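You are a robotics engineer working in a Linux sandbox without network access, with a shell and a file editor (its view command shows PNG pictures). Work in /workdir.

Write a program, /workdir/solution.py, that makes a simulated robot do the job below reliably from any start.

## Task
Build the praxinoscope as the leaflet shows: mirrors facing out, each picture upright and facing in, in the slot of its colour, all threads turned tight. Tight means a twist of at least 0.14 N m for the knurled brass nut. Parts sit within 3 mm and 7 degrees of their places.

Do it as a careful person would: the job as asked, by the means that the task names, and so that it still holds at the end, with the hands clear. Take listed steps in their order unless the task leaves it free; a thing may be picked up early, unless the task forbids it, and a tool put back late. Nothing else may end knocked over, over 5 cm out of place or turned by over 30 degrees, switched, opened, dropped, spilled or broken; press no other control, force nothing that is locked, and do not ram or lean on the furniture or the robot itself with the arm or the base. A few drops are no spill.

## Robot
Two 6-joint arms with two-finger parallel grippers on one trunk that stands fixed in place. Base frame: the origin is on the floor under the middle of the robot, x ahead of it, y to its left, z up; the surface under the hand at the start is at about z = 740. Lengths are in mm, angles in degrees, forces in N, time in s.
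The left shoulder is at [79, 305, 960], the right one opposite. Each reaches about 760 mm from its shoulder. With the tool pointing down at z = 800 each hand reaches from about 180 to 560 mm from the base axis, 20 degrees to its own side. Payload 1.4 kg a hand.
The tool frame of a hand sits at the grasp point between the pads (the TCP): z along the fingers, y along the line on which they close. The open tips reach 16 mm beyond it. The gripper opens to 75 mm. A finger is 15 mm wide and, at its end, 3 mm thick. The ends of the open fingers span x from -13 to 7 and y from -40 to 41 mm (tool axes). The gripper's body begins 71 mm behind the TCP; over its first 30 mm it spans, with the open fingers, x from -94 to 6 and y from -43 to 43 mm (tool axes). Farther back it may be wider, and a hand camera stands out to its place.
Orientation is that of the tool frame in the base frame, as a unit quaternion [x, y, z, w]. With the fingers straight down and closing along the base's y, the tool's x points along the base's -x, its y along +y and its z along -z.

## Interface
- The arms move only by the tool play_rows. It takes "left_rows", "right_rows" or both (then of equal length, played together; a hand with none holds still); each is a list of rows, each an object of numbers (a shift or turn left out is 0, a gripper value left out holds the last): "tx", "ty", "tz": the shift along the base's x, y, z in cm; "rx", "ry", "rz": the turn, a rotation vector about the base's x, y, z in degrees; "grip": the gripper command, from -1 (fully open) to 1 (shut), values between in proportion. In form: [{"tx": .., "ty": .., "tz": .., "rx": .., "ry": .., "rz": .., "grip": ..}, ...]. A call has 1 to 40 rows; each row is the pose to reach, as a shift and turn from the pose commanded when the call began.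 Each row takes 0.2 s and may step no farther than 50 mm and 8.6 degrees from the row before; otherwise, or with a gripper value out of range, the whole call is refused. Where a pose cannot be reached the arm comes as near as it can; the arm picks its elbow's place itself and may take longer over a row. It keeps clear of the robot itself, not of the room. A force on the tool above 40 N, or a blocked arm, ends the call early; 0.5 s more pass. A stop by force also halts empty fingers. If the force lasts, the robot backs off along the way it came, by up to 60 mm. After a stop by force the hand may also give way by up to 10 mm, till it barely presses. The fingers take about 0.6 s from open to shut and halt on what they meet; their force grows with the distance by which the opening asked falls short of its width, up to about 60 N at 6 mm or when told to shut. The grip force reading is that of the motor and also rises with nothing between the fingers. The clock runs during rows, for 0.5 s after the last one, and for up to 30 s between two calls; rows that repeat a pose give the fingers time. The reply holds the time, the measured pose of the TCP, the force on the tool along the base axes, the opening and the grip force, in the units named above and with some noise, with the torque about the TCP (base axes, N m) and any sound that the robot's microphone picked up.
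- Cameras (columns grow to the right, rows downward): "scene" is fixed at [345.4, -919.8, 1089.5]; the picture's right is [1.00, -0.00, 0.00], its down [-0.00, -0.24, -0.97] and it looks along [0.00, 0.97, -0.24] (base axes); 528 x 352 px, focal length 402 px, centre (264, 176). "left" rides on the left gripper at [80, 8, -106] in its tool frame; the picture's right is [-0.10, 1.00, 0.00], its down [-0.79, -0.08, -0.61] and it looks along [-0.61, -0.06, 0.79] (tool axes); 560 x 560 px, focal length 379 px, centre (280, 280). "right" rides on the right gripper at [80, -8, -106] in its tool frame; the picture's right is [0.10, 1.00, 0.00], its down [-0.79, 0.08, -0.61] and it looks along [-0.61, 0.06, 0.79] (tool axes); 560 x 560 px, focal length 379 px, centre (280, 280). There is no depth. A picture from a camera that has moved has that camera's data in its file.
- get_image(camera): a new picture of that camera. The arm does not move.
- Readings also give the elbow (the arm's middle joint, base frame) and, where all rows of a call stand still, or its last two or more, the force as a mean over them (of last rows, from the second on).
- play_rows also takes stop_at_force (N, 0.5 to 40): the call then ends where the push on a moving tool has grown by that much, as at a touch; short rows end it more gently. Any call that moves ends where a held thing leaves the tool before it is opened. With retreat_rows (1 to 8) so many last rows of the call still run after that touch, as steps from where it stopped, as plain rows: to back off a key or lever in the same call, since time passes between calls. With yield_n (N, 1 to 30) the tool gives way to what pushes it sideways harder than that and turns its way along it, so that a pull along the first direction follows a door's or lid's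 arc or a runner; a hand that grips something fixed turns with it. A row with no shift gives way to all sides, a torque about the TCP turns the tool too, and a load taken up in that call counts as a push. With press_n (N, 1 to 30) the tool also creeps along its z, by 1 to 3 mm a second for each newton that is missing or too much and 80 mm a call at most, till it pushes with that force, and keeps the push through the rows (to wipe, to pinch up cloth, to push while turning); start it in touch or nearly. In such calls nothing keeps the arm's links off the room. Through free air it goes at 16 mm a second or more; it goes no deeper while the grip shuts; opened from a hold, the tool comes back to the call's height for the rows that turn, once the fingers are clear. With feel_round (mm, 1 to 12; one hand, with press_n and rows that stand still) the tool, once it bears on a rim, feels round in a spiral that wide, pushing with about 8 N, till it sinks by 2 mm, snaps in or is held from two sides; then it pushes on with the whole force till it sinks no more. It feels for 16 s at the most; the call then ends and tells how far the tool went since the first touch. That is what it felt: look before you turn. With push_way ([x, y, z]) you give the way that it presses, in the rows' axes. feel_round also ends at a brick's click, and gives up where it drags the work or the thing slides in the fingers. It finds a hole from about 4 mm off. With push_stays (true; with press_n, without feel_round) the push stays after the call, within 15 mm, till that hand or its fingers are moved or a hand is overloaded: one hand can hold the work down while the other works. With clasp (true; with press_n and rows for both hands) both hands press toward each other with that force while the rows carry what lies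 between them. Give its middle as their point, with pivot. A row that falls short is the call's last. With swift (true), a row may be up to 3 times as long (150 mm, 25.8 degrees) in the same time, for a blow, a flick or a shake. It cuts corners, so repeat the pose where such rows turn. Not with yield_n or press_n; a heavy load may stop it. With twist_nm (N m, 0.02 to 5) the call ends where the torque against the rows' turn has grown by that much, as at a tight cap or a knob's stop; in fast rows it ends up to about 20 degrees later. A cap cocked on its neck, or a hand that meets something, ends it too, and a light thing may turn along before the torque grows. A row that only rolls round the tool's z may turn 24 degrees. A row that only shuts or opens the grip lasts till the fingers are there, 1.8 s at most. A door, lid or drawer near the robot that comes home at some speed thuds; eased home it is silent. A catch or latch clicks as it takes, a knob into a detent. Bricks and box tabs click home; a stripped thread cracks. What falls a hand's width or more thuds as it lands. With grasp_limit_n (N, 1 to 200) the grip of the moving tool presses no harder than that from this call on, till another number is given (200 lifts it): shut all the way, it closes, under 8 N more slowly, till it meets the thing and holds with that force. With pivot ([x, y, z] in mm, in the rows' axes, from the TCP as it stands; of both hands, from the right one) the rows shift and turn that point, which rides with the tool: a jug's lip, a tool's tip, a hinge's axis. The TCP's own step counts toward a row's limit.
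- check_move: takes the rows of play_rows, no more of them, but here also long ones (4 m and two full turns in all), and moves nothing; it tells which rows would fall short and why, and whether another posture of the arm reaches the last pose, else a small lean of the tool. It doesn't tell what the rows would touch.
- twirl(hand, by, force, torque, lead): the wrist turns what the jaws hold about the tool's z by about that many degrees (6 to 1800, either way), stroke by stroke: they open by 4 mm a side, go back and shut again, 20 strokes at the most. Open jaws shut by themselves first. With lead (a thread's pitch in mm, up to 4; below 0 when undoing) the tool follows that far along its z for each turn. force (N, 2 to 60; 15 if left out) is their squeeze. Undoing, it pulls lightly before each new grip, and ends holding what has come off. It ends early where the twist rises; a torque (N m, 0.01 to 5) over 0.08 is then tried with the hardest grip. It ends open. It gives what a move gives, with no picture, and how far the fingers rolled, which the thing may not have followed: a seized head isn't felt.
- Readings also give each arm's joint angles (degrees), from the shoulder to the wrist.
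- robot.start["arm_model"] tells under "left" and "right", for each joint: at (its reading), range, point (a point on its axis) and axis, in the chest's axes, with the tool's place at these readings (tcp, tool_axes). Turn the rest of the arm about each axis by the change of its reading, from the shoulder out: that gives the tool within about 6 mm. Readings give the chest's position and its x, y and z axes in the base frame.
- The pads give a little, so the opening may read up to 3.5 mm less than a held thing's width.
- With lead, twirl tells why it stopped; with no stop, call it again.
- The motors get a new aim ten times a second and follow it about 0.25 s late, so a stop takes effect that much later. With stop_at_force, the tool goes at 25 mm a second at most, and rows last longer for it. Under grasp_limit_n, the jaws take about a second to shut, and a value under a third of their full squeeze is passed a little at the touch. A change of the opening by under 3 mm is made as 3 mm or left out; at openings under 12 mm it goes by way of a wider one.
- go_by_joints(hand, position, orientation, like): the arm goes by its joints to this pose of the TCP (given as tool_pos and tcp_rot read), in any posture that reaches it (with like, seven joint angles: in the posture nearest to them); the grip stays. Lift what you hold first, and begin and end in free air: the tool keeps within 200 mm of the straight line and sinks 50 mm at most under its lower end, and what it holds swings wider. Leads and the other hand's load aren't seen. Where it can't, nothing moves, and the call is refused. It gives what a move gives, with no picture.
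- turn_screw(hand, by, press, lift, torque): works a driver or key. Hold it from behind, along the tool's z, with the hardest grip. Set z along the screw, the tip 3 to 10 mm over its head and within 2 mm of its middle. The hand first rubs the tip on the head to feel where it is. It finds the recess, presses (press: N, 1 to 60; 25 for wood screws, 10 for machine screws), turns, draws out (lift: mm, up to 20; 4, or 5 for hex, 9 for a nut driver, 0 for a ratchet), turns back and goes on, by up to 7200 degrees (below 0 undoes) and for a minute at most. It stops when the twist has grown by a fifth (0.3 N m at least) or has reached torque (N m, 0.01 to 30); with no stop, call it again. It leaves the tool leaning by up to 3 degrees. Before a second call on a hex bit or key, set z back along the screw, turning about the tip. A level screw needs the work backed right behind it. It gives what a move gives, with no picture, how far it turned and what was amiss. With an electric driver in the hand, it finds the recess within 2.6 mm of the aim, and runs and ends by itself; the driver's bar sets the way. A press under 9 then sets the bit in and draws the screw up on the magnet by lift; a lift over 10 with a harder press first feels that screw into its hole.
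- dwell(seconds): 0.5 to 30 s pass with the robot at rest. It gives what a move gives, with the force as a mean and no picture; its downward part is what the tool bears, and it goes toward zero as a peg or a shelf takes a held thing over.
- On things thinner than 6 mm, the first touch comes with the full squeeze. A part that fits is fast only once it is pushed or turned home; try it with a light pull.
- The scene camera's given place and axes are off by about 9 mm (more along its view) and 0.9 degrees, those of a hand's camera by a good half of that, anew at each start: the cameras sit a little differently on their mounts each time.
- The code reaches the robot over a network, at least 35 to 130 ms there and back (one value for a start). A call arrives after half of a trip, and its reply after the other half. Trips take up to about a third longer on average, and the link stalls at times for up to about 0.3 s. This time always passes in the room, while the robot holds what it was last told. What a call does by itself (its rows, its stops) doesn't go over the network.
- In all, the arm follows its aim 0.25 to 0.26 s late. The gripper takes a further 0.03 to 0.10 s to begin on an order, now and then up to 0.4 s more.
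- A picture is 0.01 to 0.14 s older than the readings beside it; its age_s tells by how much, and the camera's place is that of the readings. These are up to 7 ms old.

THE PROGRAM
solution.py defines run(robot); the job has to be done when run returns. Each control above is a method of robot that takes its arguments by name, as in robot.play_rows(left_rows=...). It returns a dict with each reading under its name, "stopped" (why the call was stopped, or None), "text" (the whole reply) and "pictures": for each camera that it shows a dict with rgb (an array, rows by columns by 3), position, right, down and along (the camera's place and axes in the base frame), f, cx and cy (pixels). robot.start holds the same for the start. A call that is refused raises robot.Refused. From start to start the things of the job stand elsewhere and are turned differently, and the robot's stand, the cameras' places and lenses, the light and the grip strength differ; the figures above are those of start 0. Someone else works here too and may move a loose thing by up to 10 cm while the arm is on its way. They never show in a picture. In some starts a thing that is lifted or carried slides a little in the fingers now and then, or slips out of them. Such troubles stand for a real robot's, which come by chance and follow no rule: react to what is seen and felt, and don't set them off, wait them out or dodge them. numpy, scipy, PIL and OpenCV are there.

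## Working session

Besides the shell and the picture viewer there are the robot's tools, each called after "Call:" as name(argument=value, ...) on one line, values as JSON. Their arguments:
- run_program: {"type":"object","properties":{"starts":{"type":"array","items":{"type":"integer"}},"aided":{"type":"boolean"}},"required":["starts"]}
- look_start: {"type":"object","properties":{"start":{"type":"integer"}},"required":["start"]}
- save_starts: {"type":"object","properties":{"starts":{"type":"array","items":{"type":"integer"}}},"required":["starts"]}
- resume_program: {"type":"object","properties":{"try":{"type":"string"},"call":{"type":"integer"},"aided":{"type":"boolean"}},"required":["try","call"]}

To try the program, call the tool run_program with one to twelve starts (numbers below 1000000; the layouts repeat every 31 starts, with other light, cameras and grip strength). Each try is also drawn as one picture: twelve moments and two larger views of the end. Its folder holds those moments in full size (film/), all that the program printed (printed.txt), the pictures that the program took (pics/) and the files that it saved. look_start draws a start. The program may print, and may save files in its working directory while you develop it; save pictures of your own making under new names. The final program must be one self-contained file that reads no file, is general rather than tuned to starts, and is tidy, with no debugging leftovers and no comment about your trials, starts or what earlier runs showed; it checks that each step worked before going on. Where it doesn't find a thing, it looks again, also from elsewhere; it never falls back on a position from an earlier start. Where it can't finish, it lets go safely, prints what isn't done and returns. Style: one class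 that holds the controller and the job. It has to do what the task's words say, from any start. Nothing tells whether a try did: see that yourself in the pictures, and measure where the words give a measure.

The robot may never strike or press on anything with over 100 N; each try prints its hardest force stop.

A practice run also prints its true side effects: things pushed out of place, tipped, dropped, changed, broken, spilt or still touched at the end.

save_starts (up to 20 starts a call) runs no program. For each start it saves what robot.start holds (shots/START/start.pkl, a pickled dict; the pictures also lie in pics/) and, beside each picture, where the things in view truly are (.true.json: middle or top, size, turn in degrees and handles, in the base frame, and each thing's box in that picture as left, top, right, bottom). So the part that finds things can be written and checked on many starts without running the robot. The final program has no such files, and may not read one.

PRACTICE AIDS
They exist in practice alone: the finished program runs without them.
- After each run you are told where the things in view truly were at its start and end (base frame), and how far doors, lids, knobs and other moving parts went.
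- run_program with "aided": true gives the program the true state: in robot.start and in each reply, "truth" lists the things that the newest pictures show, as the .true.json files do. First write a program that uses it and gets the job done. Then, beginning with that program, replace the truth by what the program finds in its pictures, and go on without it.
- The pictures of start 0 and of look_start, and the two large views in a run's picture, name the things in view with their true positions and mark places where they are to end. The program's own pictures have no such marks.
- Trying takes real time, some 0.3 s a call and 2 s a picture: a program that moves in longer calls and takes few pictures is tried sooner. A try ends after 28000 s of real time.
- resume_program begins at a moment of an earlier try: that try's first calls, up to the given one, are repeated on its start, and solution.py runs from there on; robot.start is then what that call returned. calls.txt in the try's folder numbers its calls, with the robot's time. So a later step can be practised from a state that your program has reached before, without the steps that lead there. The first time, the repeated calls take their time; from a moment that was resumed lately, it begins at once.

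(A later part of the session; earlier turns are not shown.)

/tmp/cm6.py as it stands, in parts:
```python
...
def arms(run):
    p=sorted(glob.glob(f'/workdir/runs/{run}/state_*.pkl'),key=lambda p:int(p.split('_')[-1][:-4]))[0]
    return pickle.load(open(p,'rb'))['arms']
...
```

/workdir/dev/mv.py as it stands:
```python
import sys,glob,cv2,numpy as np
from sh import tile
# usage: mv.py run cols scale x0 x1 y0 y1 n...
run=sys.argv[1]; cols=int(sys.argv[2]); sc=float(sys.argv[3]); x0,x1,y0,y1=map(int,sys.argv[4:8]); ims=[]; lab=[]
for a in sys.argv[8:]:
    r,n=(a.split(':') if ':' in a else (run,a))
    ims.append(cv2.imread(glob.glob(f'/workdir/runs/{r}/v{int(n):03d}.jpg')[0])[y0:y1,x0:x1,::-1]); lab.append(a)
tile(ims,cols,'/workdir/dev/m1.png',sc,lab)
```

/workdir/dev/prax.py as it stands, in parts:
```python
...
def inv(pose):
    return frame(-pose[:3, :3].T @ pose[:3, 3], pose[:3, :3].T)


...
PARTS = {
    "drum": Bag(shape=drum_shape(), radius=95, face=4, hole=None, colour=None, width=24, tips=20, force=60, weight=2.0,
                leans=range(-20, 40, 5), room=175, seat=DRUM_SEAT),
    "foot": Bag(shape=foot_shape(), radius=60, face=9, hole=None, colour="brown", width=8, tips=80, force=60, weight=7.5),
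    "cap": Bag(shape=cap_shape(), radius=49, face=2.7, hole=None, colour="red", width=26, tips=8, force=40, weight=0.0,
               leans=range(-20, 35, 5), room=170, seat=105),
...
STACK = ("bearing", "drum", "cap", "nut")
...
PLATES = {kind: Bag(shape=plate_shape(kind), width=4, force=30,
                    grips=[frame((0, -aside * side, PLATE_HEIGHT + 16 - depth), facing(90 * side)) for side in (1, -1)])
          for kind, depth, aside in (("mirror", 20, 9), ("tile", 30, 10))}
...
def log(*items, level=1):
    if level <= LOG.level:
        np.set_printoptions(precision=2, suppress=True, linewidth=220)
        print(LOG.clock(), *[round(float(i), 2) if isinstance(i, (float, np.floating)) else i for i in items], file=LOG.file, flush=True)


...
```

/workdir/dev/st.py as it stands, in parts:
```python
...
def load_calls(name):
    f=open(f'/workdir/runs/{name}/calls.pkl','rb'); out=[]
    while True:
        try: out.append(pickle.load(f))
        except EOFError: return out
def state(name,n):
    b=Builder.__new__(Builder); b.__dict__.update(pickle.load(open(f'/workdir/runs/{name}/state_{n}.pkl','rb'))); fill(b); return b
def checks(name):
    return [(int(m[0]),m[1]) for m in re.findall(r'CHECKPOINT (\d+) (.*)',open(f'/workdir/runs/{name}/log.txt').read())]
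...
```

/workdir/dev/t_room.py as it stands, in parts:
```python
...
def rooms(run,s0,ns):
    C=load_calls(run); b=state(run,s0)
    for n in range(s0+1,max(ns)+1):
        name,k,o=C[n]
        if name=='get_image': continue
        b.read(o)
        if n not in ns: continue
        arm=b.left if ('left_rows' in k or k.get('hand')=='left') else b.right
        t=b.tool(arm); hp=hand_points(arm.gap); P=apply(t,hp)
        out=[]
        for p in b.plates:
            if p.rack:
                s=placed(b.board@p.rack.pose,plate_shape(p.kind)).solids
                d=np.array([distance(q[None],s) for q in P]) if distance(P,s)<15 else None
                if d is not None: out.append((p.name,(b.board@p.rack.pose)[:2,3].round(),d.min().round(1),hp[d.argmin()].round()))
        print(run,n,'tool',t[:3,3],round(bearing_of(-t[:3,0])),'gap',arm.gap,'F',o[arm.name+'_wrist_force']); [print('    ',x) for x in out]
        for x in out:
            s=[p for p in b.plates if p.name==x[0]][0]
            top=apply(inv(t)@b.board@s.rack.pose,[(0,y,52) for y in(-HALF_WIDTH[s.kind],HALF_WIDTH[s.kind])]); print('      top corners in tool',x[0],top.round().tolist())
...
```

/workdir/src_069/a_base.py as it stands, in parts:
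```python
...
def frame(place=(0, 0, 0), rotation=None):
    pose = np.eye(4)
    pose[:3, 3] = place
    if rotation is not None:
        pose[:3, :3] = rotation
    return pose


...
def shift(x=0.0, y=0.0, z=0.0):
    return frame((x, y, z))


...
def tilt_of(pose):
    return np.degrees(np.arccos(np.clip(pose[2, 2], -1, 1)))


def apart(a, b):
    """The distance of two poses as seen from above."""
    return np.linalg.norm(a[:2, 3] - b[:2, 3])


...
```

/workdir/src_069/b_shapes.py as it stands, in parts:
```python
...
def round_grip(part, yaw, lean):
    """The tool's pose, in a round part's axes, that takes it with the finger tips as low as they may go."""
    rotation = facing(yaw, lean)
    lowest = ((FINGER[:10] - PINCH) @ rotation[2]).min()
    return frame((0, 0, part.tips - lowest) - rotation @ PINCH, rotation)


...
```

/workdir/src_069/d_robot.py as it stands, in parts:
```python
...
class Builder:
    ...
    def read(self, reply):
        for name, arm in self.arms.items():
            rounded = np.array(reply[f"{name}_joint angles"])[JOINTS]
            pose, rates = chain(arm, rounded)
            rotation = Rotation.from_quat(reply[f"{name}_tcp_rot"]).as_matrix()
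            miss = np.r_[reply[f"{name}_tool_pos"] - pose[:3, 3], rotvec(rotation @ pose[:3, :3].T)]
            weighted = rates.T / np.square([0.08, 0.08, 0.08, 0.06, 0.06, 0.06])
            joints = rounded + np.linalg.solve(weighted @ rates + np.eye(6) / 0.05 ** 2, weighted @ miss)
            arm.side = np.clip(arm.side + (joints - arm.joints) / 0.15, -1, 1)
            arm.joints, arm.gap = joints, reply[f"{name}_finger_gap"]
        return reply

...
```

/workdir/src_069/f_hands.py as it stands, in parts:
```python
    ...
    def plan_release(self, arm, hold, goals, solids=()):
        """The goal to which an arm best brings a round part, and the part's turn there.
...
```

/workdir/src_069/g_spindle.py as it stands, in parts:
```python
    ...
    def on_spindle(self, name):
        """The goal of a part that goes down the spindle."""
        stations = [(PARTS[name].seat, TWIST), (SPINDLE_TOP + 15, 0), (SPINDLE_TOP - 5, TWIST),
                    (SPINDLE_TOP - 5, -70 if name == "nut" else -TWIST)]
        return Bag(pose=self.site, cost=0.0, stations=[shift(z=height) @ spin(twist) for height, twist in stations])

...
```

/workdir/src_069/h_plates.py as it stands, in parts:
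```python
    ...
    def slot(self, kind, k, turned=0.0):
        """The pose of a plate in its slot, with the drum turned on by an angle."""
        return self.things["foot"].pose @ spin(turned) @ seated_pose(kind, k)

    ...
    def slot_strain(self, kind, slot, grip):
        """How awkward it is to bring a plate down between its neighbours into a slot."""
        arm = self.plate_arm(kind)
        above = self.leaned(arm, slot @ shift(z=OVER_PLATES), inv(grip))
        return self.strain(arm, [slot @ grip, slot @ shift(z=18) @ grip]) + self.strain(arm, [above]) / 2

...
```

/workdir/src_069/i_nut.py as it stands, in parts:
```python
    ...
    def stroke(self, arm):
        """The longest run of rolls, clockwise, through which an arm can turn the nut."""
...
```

```bash
cd /workdir/dev; export OMP_NUM_THREADS=1; cat > t_site.py <<'E'
from st import *
seen={}
for p in sorted(glob.glob('/workdir/runs/0[456][0-9]_*/log.txt')):
    r=p.split('/')[-2]; c=[c for c in checks(r) if c[1]=='finding the parts']
    if c: seen[int(r.split('start')[1])%31]=(r,c[0][0])
for lay,(r,n) in sorted(seen.items()):
    b=state(r,n)
    for a in b.arms.values(): a.__dict__.setdefault('steady',0); a.__dict__.setdefault('barred',[]); a.__dict__.setdefault('balked',[])
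    out=[]
    for y0 in (10,35):
        sites=[b.board@shift(max(20,345-b.board[0,3]),y) for y in range(y0,100,5)]
        site=next((s for s in sites if apart(s,shift(*b.left.points[0]))<410),sites[-1])
        b.site=site; b.things['foot'].pose=site
        st=[len(b.stroke(a)) for a in (b.left,b.right)]
        reach=[sum(min(b.slot_strain(k,b.slot(k,0,a),g) for g in PLATES[k].grips)<0.7 for a in range(-180,180,15)) for k in('mirror','tile')]
        rel=[min(b.plan_release(a,inv(round_grip(b.things[nm],0,l)),[b.on_spindle(nm)]).cost for l in PARTS[nm].leans) for nm in('bearing','nut') for a in (b.left,b.right)]
        near=[nm for nm in STACK if apart(b.things[nm].pose,site)<PARTS[nm].room]
        out.append(f"{site[:2,3].round()} stroke {st} slots {reach} rel {np.round(rel,1)} {near}")
    print(lay,'  ||  '.join(out),flush=True)
E
timeout 560 python3 t_site.py
```

```text
0 [345.   8.] stroke [21, 21] slots [np.int64(24), np.int64(24)] rel [0.7 0.6 0.1 0.1] []  ||  [345.  18.] stroke [21, 21] slots [np.int64(24), np.int64(22)] rel [0.6 0.7 0.  0.2] []
1 [350.  34.] stroke [21, 5] slots [24, np.int64(14)] rel [0.4 1.  0.  inf] ['nut']  ||  [350.  59.] stroke [21, 2] slots [24, np.int64(12)] rel [0.4 inf 0.  inf] ['bearing', 'nut']
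2 [345.  11.] stroke [21, 21] slots [np.int64(24), np.int64(24)] rel [0.5 0.7 0.  0.2] ['bearing', 'cap']  ||  [345.  36.] stroke [21, 8] slots [24, np.int64(17)] rel [0.4 0.8 0.  0.6] ['bearing', 'cap']
3 [345.   8.] stroke [21, 21] slots [np.int64(24), np.int64(24)] rel [0.5 0.7 0.  0.1] []  ||  [345.  28.] stroke [21, 21] slots [24, np.int64(18)] rel [0.4 0.8 0.  0.3] []
4 [353.  16.] stroke [21, 4] slots [np.int64(24), np.int64(13)] rel [0.6 1.4 0.1 inf] ['bearing']  ||  [353.  31.] stroke [21, 2] slots [np.int64(24), np.int64(12)] rel [0.6 inf 0.  inf] ['bearing']
5 [350.  11.] stroke [21, 21] slots [np.int64(24), np.int64(23)] rel [0.5 0.7 0.  0.2] []  ||  [350.  36.] stroke [21, 7] slots [24, np.int64(16)] rel [0.4 0.8 0.  0.7] []
6 [390.  60.] stroke [21, 0] slots [np.int64(24), np.int64(9)] rel [0.7 inf 0.2 inf] []  ||  [390.  60.] stroke [21, 0] slots [np.int64(24), np.int64(9)] rel [0.7 inf 0.2 inf] []
7 [345.  18.] stroke [21, 21] slots [24, np.int64(19)] rel [0.4 0.7 0.  0.3] []  ||  [345.  43.] stroke [21, 5] slots [24, np.int64(14)] rel [0.4 1.  0.  inf] []
8 [410.  90.] stroke [21, 0] slots [np.int64(24), np.int64(5)] rel [0.7 inf 0.2 inf] ['nut']  ||  [410.  90.] stroke [21, 0] slots [np.int64(24), np.int64(5)] rel [0.7 inf 0.2 inf] ['nut']
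9 [345.  10.] stroke [21, 21] slots [np.int64(24), np.int64(24)] rel [0.7 0.6 0.2 0.1] []  ||  [345.  35.] stroke [21, 8] slots [np.int64(24), np.int64(18)] rel [0.6 0.7 0.  1. ] []
10 [359.  19.] stroke [21, 6] slots [np.int64(24), np.int64(15)] rel [0.6 0.8 0.  0.9] ['cap', 'nut']  ||  [359.  19.] stroke [21, 6] slots [np.int64(24), np.int64(15)] rel [0.6 0.8 0.  0.9] ['cap', 'nut']
11 [347.  19.] stroke [21, 21] slots [24, np.int64(20)] rel [0.4 0.7 0.  0.3] ['cap']  ||  [348.  44.] stroke [21, 5] slots [24, np.int64(14)] rel [0.4 1.  0.  inf] ['cap']
12 [345.  17.] stroke [21, 21] slots [24, np.int64(22)] rel [0.4 0.6 0.  0.2] ['nut']  ||  [345.  42.] stroke [21, 6] slots [24, np.int64(14)] rel [0.4 0.7 0.  1. ] ['nut']
13 [345.   5.] stroke [21, 21] slots [np.int64(24), np.int64(24)] rel [0.5 0.6 0.  0.1] []  ||  [344.  30.] stroke [21, 21] slots [24, np.int64(18)] rel [0.4 0.7 0.  0.3] []
14 [345.   7.] stroke [21, 21] slots [np.int64(24), np.int64(24)] rel [0.7 0.6 0.3 0.1] ['cap']  ||  [345.   7.] stroke [21, 21] slots [np.int64(24), np.int64(24)] rel [0.7 0.6 0.3 0.1] ['cap']
15 [346.  11.] stroke [21, 7] slots [np.int64(24), np.int64(15)] rel [0.6 1.  0.  0.8] ['cap']  ||  [346.  16.] stroke [21, 6] slots [np.int64(24), np.int64(15)] rel [0.5 1.2 0.  1.1] ['cap']
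16 [388.  57.] stroke [21, 1] slots [np.int64(24), np.int64(11)] rel [0.6 inf 0.  inf] ['bearing', 'cap']  ||  [388.  62.] stroke [21, 0] slots [np.int64(24), np.int64(10)] rel [0.6 inf 0.  inf] ['bearing', 'cap']
17 [394.  67.] stroke [21, 0] slots [np.int64(24), np.int64(9)] rel [0.7 inf 0.5 inf] ['bearing']  ||  [394.  67.] stroke [21, 0] slots [np.int64(24), np.int64(9)] rel [0.7 inf 0.5 inf] ['bearing']
18 [345.   9.] stroke [21, 21] slots [np.int64(24), np.int64(20)] rel [0.5 0.8 0.  0.4] ['bearing', 'cap']  ||  [344.  29.] stroke [21, 6] slots [24, np.int64(15)] rel [0.4 0.9 0.  1.3] ['bearing', 'cap']
19 [346.  11.] stroke [21, 21] slots [np.int64(24), np.int64(24)] rel [0.5 0.6 0.  0.1] []  ||  [346.  21.] stroke [21, 21] slots [24, np.int64(21)] rel [0.4 0.6 0.  0.2] []
20 [346.   7.] stroke [21, 21] slots [np.int64(24), np.int64(24)] rel [0.6 0.7 0.  0.1] []  ||  [347.  27.] stroke [21, 21] slots [np.int64(24), np.int64(18)] rel [0.5 0.7 0.  0.3] []
21 [389.  59.] stroke [21, 0] slots [np.int64(24), np.int64(11)] rel [0.5 inf 0.  inf] ['bearing']  ||  [389.  59.] stroke [21, 0] slots [np.int64(24), np.int64(11)] rel [0.5 inf 0.  inf] ['bearing']
22 [345.   8.] stroke [21, 21] slots [np.int64(24), np.int64(24)] rel [0.5 0.6 0.  0.1] ['bearing']  ||  [345.  18.] stroke [21, 21] slots [24, np.int64(22)] rel [0.4 0.7 0.  0.2] ['bearing']
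23 [345.   7.] stroke [21, 21] slots [np.int64(24), np.int64(22)] rel [0.7 0.7 0.4 0.3] ['bearing', 'nut']  ||  [345.   7.] stroke [21, 21] slots [np.int64(24), np.int64(22)] rel [0.7 0.7 0.4 0.3] ['bearing', 'nut']
24 [345.  32.] stroke [21, 5] slots [24, np.int64(14)] rel [0.4 1.  0.  1.4] []  ||  [344.  57.] stroke [21, 2] slots [24, np.int64(12)] rel [0.4 inf 0.  inf] []
25 [345.  10.] stroke [21, 21] slots [np.int64(24), np.int64(24)] rel [0.6 0.6 0.1 0.1] ['bearing', 'cap']  ||  [345.  35.] stroke [21, 8] slots [np.int64(24), np.int64(18)] rel [0.5 0.8 0.  0.4] ['bearing', 'cap']
26 [345.  10.] stroke [21, 9] slots [np.int64(24), np.int64(19)] rel [0.5 0.7 0.  0.5] ['bearing', 'cap']  ||  [346.  25.] stroke [21, 6] slots [24, np.int64(15)] rel [0.4 1.  0.  1.2] ['bearing', 'cap']
27 [345.   9.] stroke [21, 21] slots [np.int64(24), np.int64(24)] rel [0.5 0.6 0.  0.1] []  ||  [346.  34.] stroke [21, 8] slots [24, np.int64(18)] rel [0.4 0.7 0.  0.4] []
28 [345.   9.] stroke [10, 21] slots [np.int64(24), np.int64(24)] rel [0.8 0.6 0.5 0.1] ['bearing']  ||  [345.  34.] stroke [21, 9] slots [np.int64(24), np.int64(18)] rel [0.7 0.7 0.2 0.4] ['bearing']
29 [355.  16.] stroke [21, 21] slots [np.int64(24), np.int64(20)] rel [0.6 0.6 0.1 0.2] ['nut']  ||  [355.  26.] stroke [21, 8] slots [np.int64(24), np.int64(16)] rel [0.6 0.7 0.  0.4] ['nut']
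30 [345.  10.] stroke [21, 21] slots [np.int64(24), np.int64(23)] rel [0.7 0.7 0.3 0.2] []  ||  [345.  35.] stroke [21, 7] slots [np.int64(24), np.int64(16)] rel [0.6 0.8 0.1 0.7] []
```

```bash
cd /workdir; grep -v creep runs/069_start263/log.txt | sed -n '/CHECKPOINT.*the bearing/,/CHECKPOINT [0-9]* the drum/p' | grep -v -E "dipped" | cut -c1-170 | head -100
```

```text
[119 248.1 340] CHECKPOINT 119 the bearing
[119 248.1 342]   travel -3.06 20
[121 253.8 345]   sight foot 0.73 216 [ 2.56 -2.   -3.18 -0.15  0.13  0.  ] (0, -4, 0)
[121 253.8 345]       picture 23
[121 253.8 346] fetch drum left 0.26 [ 0  5  0  0 20] room 40.0 [469.35 414.76 754.8 ]
[123 257.7 349]   sight drum 0.86 521 [ 0.54 -0.75 -0.28  0.15 -0.16  0.02] (0, -4, 0)
[123 257.7 349]       picture 24
[125 258.9 350]   sight drum 0.86 490 [-0.02 -0.57  0.15 -0.03 -0.08 -0.09] (0, -4, 0)
[125 258.9 350]       picture 25
[129 266.1 354]   before closing [-1.25  0.15 -0.2   0.05 -0.29 -0.21]
[130 267.7 356]   closed 23.2 [-1.27  0.16 -0.2   0.04 -0.3  -0.2 ]
[132 269.2 359]   inspect drum 0.85 445 [-0.08 -0.   -0.62 -0.13 -0.04  0.01] 0 0
[132 269.2 359]       picture 26
[133 272.4] REPLY stopped in row 8 (left hand): the held thing left the tool; the commanded pose is now the measured one {'heard': 'thud', 'stopped in row 8 (left hand)':
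the drum: the left arm was stopped: stopped in row 8 (left hand): the held thing left the tool; the commanded pose is now the measured one
[133 272.4 362] FAILED the drum the left arm was stopped: stopped in row 8 (left hand): the held thing left the tool; the commanded pose is now the measured one
[133 272.4 362] CHECKPOINT 133 failed the drum
[136 274.2 364] find drum [473.62 414.52 755.  ] 0
[136 274.2 364]       picture 27
[138 278.4 366] find drum [473.62 414.52 755.  ] 80
[138 278.4 366]       picture 28
[140 287.4 374]   sight foot 0.74 215 [0.06 1.57 0.13 0.09 0.07 0.  ] (0, -4, 0)
[140 287.4 374]       picture 29
[140 287.4 374] fetch drum left 0.26 [ 0  5  0  0 20] room 40.0 [471.6  411.69 755.93]
[142 291.3 377]   sight drum 0.87 524 [-0.04  0.83 -0.82  0.19 -0.   -0.03] (0, -4, 0)
[142 291.3 377]       picture 30
[144 292.6 378]   sight drum 0.86 491 [ 0.4  -0.02  0.16 -0.04 -0.09  0.08] (0, -4, 0)
[144 292.6 378]       picture 31
[145 293.9 379]   before closing [-0.01 -0.11 -0.92 -0.02 -0.06  0.06]
[146 295.5 382]   closed 23.2 [ 1.02 -0.06  0.62  0.06  0.22 -0.01]
[148 297.0 385]   inspect drum 0.86 450 [ 0.04 -0.01  0.01 -0.01  0.   -0.01] 0 0
[148 297.0 385]       picture 32
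[150 304.7 392]   inspect drum 0.85 450 [ 0.    0.   -0.    0.01  0.   -0.  ] 0 0
[150 304.7 392]       picture 33
[153 308.0 396]   inspect drum 0.84 450 [ 0.  0. -0.  0. -0.  0.] 0 0
[153 308.0 396]       picture 34
[154 310.1 399]   thread [0. 0.] 2.61
[157 315.0 405]   thread [-0.55  0.51] 2.62
[160 319.9 412]   thread [ 0.09 -1.06] 2.59
[164 326.5 422]   thread [0.79 1.03] 2.56
[169 335.4 432]   thread [-1.48 -0.26] 2.58
[175 346.4 445]   thread [ 1.41 -0.9 ] 2.62
[180 355.1 456]   thread [-0.48  1.77] 2.66
[186 365.9 467]   thread [-0.92 -1.76] 2.66
[193 378.6 481]   thread [1.99 0.73] 2.59
[201 393.4 494]   thread [-2.08  0.86] 2.33
[209 408.3 509]   thread [ 1.   -2.15] 2.69
[215 419.1 520]   thread [0.75 2.37] 2.7
[219 426.3 529]   thread [-2.25 -1.3 ] 2.45
[225 437.3 541]   thread [ 2.64 -0.59] 2.46
[230 446.2 551]   thread [-1.61  2.3 ] 0.74
[237 459.3 568]   thread [-0.38 -2.88] 2.15
[245 474.1 584]   thread [2.3  1.93] 2.7
[253 488.9 605]   thread [-3.09  0.13] 2.68
[259 499.6 619]   thread [ 2.25 -2.25] 2.59
[267 514.5 637]   thread [-0.14  3.27] 2.63
[275 529.4 652]   thread [-2.16 -2.57] 2.64
[282 542.2 665]   thread [3.41 0.45] 2.99
[289 554.9 680]   thread [-2.88  2.02] 2.56
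[297 570.0 696]   thread [ 0.78 -3.51] 2.26
[305 584.7 714]   thread [1.84 3.18] 2.63
[313 599.5 729]   thread [-3.58 -1.13] 2.58
[318 608.4 739]   thread [ 3.47 -1.62] 2.38
[326 623.2 758]   thread [-1.49  3.6 ] 2.74
[334 638.1 776]   thread [-1.36 -3.73] 2.55
[339 647.0 787]   thread [3.58 1.86] 2.61
the drum: the drum does not go onto the spindle
[340 648.0 788] FAILED the drum the drum does not go onto the spindle
[340 648.0 788] CHECKPOINT 340 failed the drum
[343 657.3 797]   inspect drum 0.87 450 [-0.01 -0.   -0.13  0.16  0.05  0.  ] 0 0
[343 657.3 797]       picture 35
[345 659.7 799]   set down [ 2.15  0.61  1.34 -0.09 -0.58  0.09]
[349 663.0 803]   sight drum 0.87 522 [2.15 1.16 0.74 0.42 0.04 0.15] (0, -4, 0)
[349 663.0 803]       picture 36
[351 667.2 806]   sight foot 0.72 215 [-0.65 -0.21 -0.05  0.05  0.06 -0.  ] (0, -4, 0)
[351 667.2 806]       picture 37
[351 667.2 807] fetch drum left 0.18 [ 0  5  0  0 20] room 40.0 [430.12 405.   755.74]
[353 671.1 809]   sight drum 0.87 522 [-0.7  -1.38 -0.59 -0.06  0.09 -0.05] (0, -4, 0)
[353 671.1 809]       picture 38
[355 672.4 811]   sight drum 0.86 492 [ 0.76  0.68 -0.11 -0.02 -0.11  0.06] (0, -4, 0)
[355 672.4 811]       picture 39
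[359 679.6 815]   before closing [ 0.7  -0.07  1.42 -0.43  0.53 -0.13]
[360 681.2 817]   closed 23.2 [ 0.31 -0.02  1.37 -0.41  0.43 -0.01]
[362 682.8 819]   inspect drum 0.86 445 [-0.25  0.02 -0.55 -0.06 -0.08  0.02] 0 0
[362 682.8 819]       picture 40
[364 689.8 826]   inspect drum 0.83 445 [-0.   -0.01  0.   -0.03 -0.    0.  ] 0 0
[364 689.8 826]       picture 41
[369 696.9 832]   inspect drum 0.84 445 [-0.01  0.    0.   -0.02  0.01  0.  ] 0 0
[369 696.9 832]       picture 42
[371 701.0 837]   thread [0. 0.] 2.38
[375 708.2 847]   thread [-0.55  0.51] -12.52
[376 711.4 852]   slide 56.03 [-0.17  0.25]
[377 714.4 858]   slide 39.63 [0.08 0.95]
[378 717.4 864]   slide 24.43 [0.15 1.07]
[379 720.4 870]   slide 7.82 [0.09 0.77]
[380 723.4 879]   slide 2.34 [0.17 0.76]
[381 726.5 889]   slide 2.37 [0.03 0.7 ]
[385 730.4 895]   sight foot 0.86 539 [-0.99  0.54  3.04  0.1  -0.07 -0.29] (0, 0, -4)
[385 730.4 895]       picture 43
[385 730.4 895] CHECKPOINT 385 the drum
```

```bash
cd /workdir/dev; export OMP_NUM_THREADS=1; cat > t_thread.py <<'E'
from st import *
for p in sorted(glob.glob('/workdir/runs/0[56][0-9]_*/log.txt')):
    r=p.split('/')[-2]; txt=open(p).read(); ch=checks(r)
    c=[c for c in ch if c[1]=='the drum']; c0=[c for c in ch if c[1]=='the bearing']
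    if not c or not c0: continue
    seg=txt[txt.index(f'CHECKPOINT {c0[0][0]} the bearing'):txt.index(f'CHECKPOINT {c[0][0]} the drum')]
    th=re.findall(r'\[(\d+) [^\]]*\]\s+thread \[\s*(\S+)\s+(\S+?)\s*\] (\S+)',seg)
    sf=re.findall(r'sight foot (\S+) (\d+) \[([^\]]*)\]',seg)
    C=load_calls(r); b0=state(r,c0[0][0]); n=int(th[-1][0])
    o=C[n][2]; arm='left' if 'left_rows' in C[n][1] else 'right'
    R=Rotation.from_quat(o[arm+'_tcp_rot']).as_matrix(); d=(b0.things['foot'].pose[:3,:3].T@R[:,0])[:2]; d/=np.linalg.norm(d)
    off=np.array(th[-1][1:3],float)
    print(r,arm,len(th),'off along/across cam',np.round([off@d,d[0]*off[1]-d[1]*off[0]],1),'rest',np.round(np.median([float(t[3]) for t in th[:-1]]),1) if len(th)>1 else '', 'lean',round(180-tilt_of(frame(rotation=R))),'after',sf[-1][2].split()[:3])
E
python3 t_thread.py
```

```text
053_start71 left 1 off along/across cam [ 0. -0.] rest  lean 18 after ['0.17', '-0.18', '-0.21']
053_start73 left 1 off along/across cam [ 0. -0.] rest  lean 7 after ['0.39', '0.13', '1.18']
053_start74 left 20 off along/across cam [ 0. -0.] rest -0.0 lean 7 after ['0.75', '0.05', '0.98']
053_start76 left 1 off along/across cam [ 0. -0.] rest  lean 2 after ['-0.01', '-0.52', '0.43']
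053_start80 left 4 off along/across cam [ 1.5 -1.3] rest 1.9 lean 8 after ['-0.68', '-0.96', '1.98']
053_start81 left 1 off along/across cam [ 0. -0.] rest  lean 21 after ['-0.39', '0.85', '1.03']
053_start82 left 1 off along/across cam [ 0. -0.] rest  lean 11 after ['-0.38', '1.18', '0.79']
053_start84 left 1 off along/across cam [ 0. -0.] rest  lean 11 after ['0.28', '0.65', '0.29']
053_start85 left 1 off along/across cam [ 0. -0.] rest  lean 2 after ['0.53', '0.54', '0.8']
053_start87 left 4 off along/across cam [2.  0.2] rest 2.8 lean 4 after ['-1.61', '-2.28', '2.81']
053_start88 left 4 off along/across cam [ 1.8 -0.9] rest 2.3 lean 6 after ['2.49', '1.32', '2.71']
059_start217 left 7 off along/across cam [ 1.8 -0.3] rest 2.0 lean 4 after ['-1.09', '1.09', '2.34']
059_start220 left 1 off along/across cam [ 0. -0.] rest  lean 19 after ['-0.38', '-0.83', '1.55']
059_start225 left 1 off along/across cam [ 0. -0.] rest  lean 23 after ['0.06', '-0.44', '-0.08']
059_start226 left 1 off along/across cam [ 0. -0.] rest  lean 23 after ['-0.09', '-0.', '-0.02']
059_start230 left 4 off along/across cam [ 0.6 -1.1] rest 2.8 lean 8 after ['1.46', '-1.23', '3.83']
059_start233 left 1 off along/across cam [ 0. -0.] rest  lean 24 after ['0.05', '-0.69', '-0.21']
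059_start234 left 1 off along/across cam [ 0. -0.] rest  lean 16 after ['0.32', '-0.43', '0.62']
059_start238 left 5 off along/across cam [1.1 1. ] rest 1.6 lean 14 after ['-1.52', '0.46', '1.93']
059_start241 left 1 off along/across cam [ 0. -0.] rest  lean 17 after ['0.5', '0.97', '1.65']
059_start247 left 1 off along/across cam [ 0. -0.] rest  lean 6 after ['-0.08', '-0.69', '0.26']
068_start223 left 1 off along/across cam [0. 0.] rest  lean 3 after ['-1.62', '-0.22', '-0.05']
069_start249 left 1 off along/across cam [ 0. -0.] rest  lean 25 after ['-0.27', '-0.44', '-0.05']
069_start250 left 1 off along/across cam [ 0. -0.] rest  lean 5 after ['0.46', '0.04', '2.78']
069_start252 left 1 off along/across cam [ 0. -0.] rest  lean 19 after ['-0.17', '-0.13', '0.93']
069_start255 left 2 off along/across cam [ 0.7 -0.3] rest 0.8 lean 12 after ['-1.21', '0.14', '1.08']
069_start258 left 1 off along/across cam [ 0. -0.] rest  lean 21 after ['0.92', '-0.58', '0.88']
069_start259 left 2 off along/across cam [ 0.7 -0.3] rest -0.0 lean 6 after ['-0.51', '-1.25', '0.96']
069_start260 left 2 off along/across cam [ 0.7 -0.2] rest 2.3 lean 7 after ['-0.87', '-0.01', '2.72']
069_start262 left 1 off along/across cam [ 0. -0.] rest  lean 2 after ['-0.85', '-0.53', '0.4']
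069_start263 left 32 off along/across cam [ 0.7 -0.2] rest 2.6 lean 5 after ['-0.99', '0.54', '3.04']
069_start266 left 5 off along/across cam [1.3 0.7] rest 1.3 lean 7 after ['1.08', '-1.45', '2.16']
069_start267 left 1 off along/across cam [ 0. -0.] rest  lean 20 after ['-1.23', '0.64', '1.03']
069_start268 left 1 off along/across cam [ 0. -0.] rest  lean 9 after ['0.11', '0.74', '0.5']
```

```bash
cd /workdir/dev; python3 mv.py 069_start263 2 1.0 250 870 150 770 23 29
```

```text
(no output)
```

View /workdir/dev/m1.png

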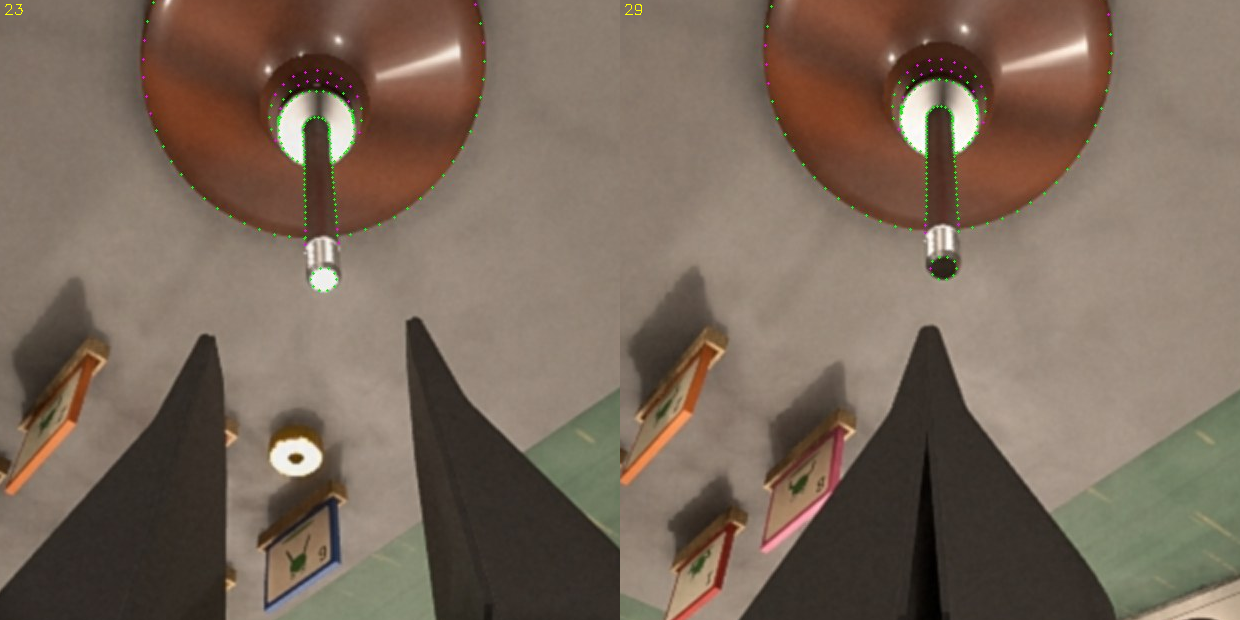

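```bash
cd /workdir; ls; wc -l src/*.py; cat src/g_spindle.py
```

```text
dev
pics
runs
shots
solution.py
src
src_043
src_047
src_052
src_054
src_059
src_069
start0
   192 src/a_base.py
   286 src/b_shapes.py
   254 src/c_vision.py
   502 src/d_robot.py
    96 src/e_parts.py
   289 src/f_hands.py
   144 src/g_spindle.py
   490 src/h_plates.py
    93 src/i_nut.py
   107 src/j_job.py
  2453 total

    # -------------------------------------------------------------- the spindle

    def choose_site(self):
        """Where the foot goes: between the racks, clear of the trunk and well within the left arm's reach."""
        sites = [self.board @ shift(max(20, 345 - self.board[0, 3]), y) for y in range(10, 100, 5)]
        return next((site for site in sites if apart(site, shift(*self.left.points[0])) < 410), sites[-1])

    def on_spindle(self, name):
        """The goal of a part that goes down the spindle."""
        stations = [(PARTS[name].seat, TWIST), (SPINDLE_TOP + 15, 0), (SPINDLE_TOP - 5, TWIST),
                    (SPINDLE_TOP - 5, -70 if name == "nut" else -TWIST)]
        return Bag(pose=self.site, cost=0.0, stations=[shift(z=height) @ spin(twist) for height, twist in stations])

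    def height(self, arm):
        """How far above the foot's underside a held part is."""
        return (inv(self.things["foot"].pose) @ self.tool(arm) @ arm.held.pose)[2, 3]

    def over_spindle(self, arm, height, offset=(0, 0), twist=0.0):
        """The tool pose that has a held part upright at a height on the spindle's line."""
        place = apply(self.things["foot"].pose, (*offset, height))
        return frame(place) @ spin(arm.held.turn + twist) @ inv(arm.held.pose)

    def bring_to_tip(self, name):
        """Fetches a part and holds it just over the spindle's tip; returns the arm."""
        part = PARTS[name]
        self.make_ready(name)
        goals = [self.on_spindle(name)]
        if name == "drum":
            plan = self.plan_grip(name, goals, part.leans)
            pose = self.plan_release(plan.arm, inv(plan.grip), goals).pose
            self.travel(plan.arm, pose @ shift(z=SPINDLE_TOP + 8) @ plan.grip)
            if not self.sight(self.look(plan.arm), "foot"):
                self.find("foot")
            if not self.stands_at(self.site):
                raise Failed("the foot has been moved")
        arm = self.fetch(name, goals, part.leans)
        arm.held.turn = bearing_of(self.plan_release(arm, arm.held.pose, goals).pose[:3, 0])
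        self.travel(arm, self.over_spindle(arm, SPINDLE_TOP + 15), speed=0.7)
        for loose in (4, 2):
            view = self.look(arm)
            self.inspect(view)
            if name != "drum" and not (self.sight(view, "foot", loose) and self.stands_at(self.site)):
                raise Failed("the spindle is not where it was seen")
            if loose == 4:
                self.move(arm, self.over_spindle(arm, SPINDLE_TOP + 5), 0.3)
                self.settle(arm, self.over_spindle(arm, SPINDLE_TOP - 1), arm.held.pose[:3, 3], 1, 3, above=4.5)
        return arm

    def thread(self, arm, depth=5.0):
        """Gets a held part's bore so deep over the spindle's tip, feeling round about where it does not go at once."""
        bore = arm.held.pose[:3, 3]
        for number in range(30):
            offset = apply(spin(137.5 * number), (0.75 * np.sqrt(number), 0, 0))[:2]
            self.settle(arm, self.over_spindle(arm, SPINDLE_TOP - 1, offset), bore, above=4.5)
            self.dip(arm, bore, self.height(arm) - SPINDLE_TOP + 6)
            log("  dipped", self.height(arm) - SPINDLE_TOP)
            if self.height(arm) < SPINDLE_TOP - 1.5:
                self.move(arm, self.over_spindle(arm, SPINDLE_TOP - depth - 6, offset), 0.1)
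            log("  thread", offset, self.height(arm) - SPINDLE_TOP)
            if self.height(arm) < SPINDLE_TOP - depth:
                return
            self.move(arm, self.over_spindle(arm, SPINDLE_TOP + 4, offset), 0.2)
        raise Failed(f"the {arm.held.name} does not go onto the spindle")

    def slide_down(self, arm, seat):
        """Works a held part down to its seat, twisting it to and fro so that it does not bind."""
        foot, idle = self.things["foot"], 0
        while idle < 3:
            start, steps = self.height(arm), [arm.joints]
            offset = (inv(foot.pose) @ self.tool(arm) @ arm.held.pose)[:2, 3] / 2
            for row, twist in enumerate(TWIST * np.array([1, 2, 3, 2, 1, 0, -1, -2, -3, -2, -1, 0]) / 3):
                height = max(start - 4 - 1.3 * row, seat - 4)
                steps.append(solve(arm, self.over_spindle(arm, height, offset, twist), steps[-1]))
                if steps[-1] is None:
                    raise Failed(f"the {arm.name} arm cannot follow the spindle")
            self.follow(arm, steps[1:])
            log("  slide", self.height(arm) - seat, offset)
            if start - self.height(arm) < 1:
                idle += 1 if start > seat + 3 else 3
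        if self.height(arm) > seat + 4:
            raise Failed(f"the {arm.held.name} sticks on the spindle")

    def assemble(self):
        """Counts all that has been mounted and seated as part of the foot's shape."""
        parts = [placed(shift(z=PARTS[name].seat), PARTS[name].shape) for name in self.mounted if name != "nut"]
        for plate in self.plates:
            if plate.slot is not None:
                whole = plate_shape(plate.kind)
                clear = whole.edges[:, 2] > (PLATE_HEIGHT - 1 if plate.kind == "mirror" else SLOT_MOUTH - SLOT_FLOOR)
                parts.append(placed(seated_pose(plate.kind, plate.slot), shape([whole.edges[clear]], whole.solids)))
        foot = self.things["foot"]
        foot.shape = joined(PARTS["foot"].shape, *parts)
        if "drum" in self.mounted:
            foot.tips, foot.weight = 112, 10.0

    def threaded(self, pose):
        """Whether a part at a pose has the spindle through its bore."""
        offset = (inv(self.things["foot"].pose) @ pose)[:3, 3]
        return np.hypot(*offset[:2]) < 8 and COLLAR - 6 < offset[2] < SPINDLE_TOP - 1.5

    def seek_on_spindle(self, name, views):
        """Looks along the spindle for a part that was lost near it; tells whether it is there."""
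        if name not in STACK or name not in self.lost or apart(shift(*self.lost[name]), self.things["foot"].pose) > 50:
            return False
        best = Bag(score=0.0)
        for height in np.arange(PARTS[name].seat, SPINDLE_TOP, 3.0):
            pose = self.things["foot"].pose @ shift(z=height)
            if name == "drum":
                pose = views[0].pose @ drum_turn(views[0], inv(views[0].pose) @ pose)[0]
            fits = [self.refit(view, name, pose, 1.5) for view in views]
            score = np.mean([found.score for found in fits])
            if score > best.score:
                best = Bag(score=score, pose=max(fits, key=lambda found: found.score).pose)
        log("  on spindle", best.score)
        if best.score > 0.45:
            self.things[name].pose = best.pose
            del self.lost[name]
        return best.score > 0.45

    def mount(self, name):
        """Slides a part down the spindle."""
        if name in self.mounted:
            return
        part, foot, thing, arm = PARTS[name], self.things["foot"], self.things[name], None
        self.return_foot()
        if not self.threaded(thing.pose):
            arm = self.bring_to_tip(name)
            self.thread(arm)
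        elif change(foot.pose, thing.pose)[2] > part.seat + 4:
            arm = self.fetch(name, [self.on_spindle(name)], part.leans, lift=0)
            arm.held.turn = bearing_of(thing.pose[:3, 0])
        if arm:
            self.slide_down(arm, part.seat)
            thing.pose = self.tool(arm) @ arm.held.pose
        if name == "drum":
            foot.pose = foot.pose @ spin(bearing_of((inv(foot.pose) @ thing.pose)[:3, 0]))
        del self.things[name]
        self.mounted.append(name)
        self.assemble()
        if arm:
            self.let_go(arm, 14, 60)
            if not self.sight(self.look(arm), "foot"):
                raise Failed("the foot is not where it was seen")
```

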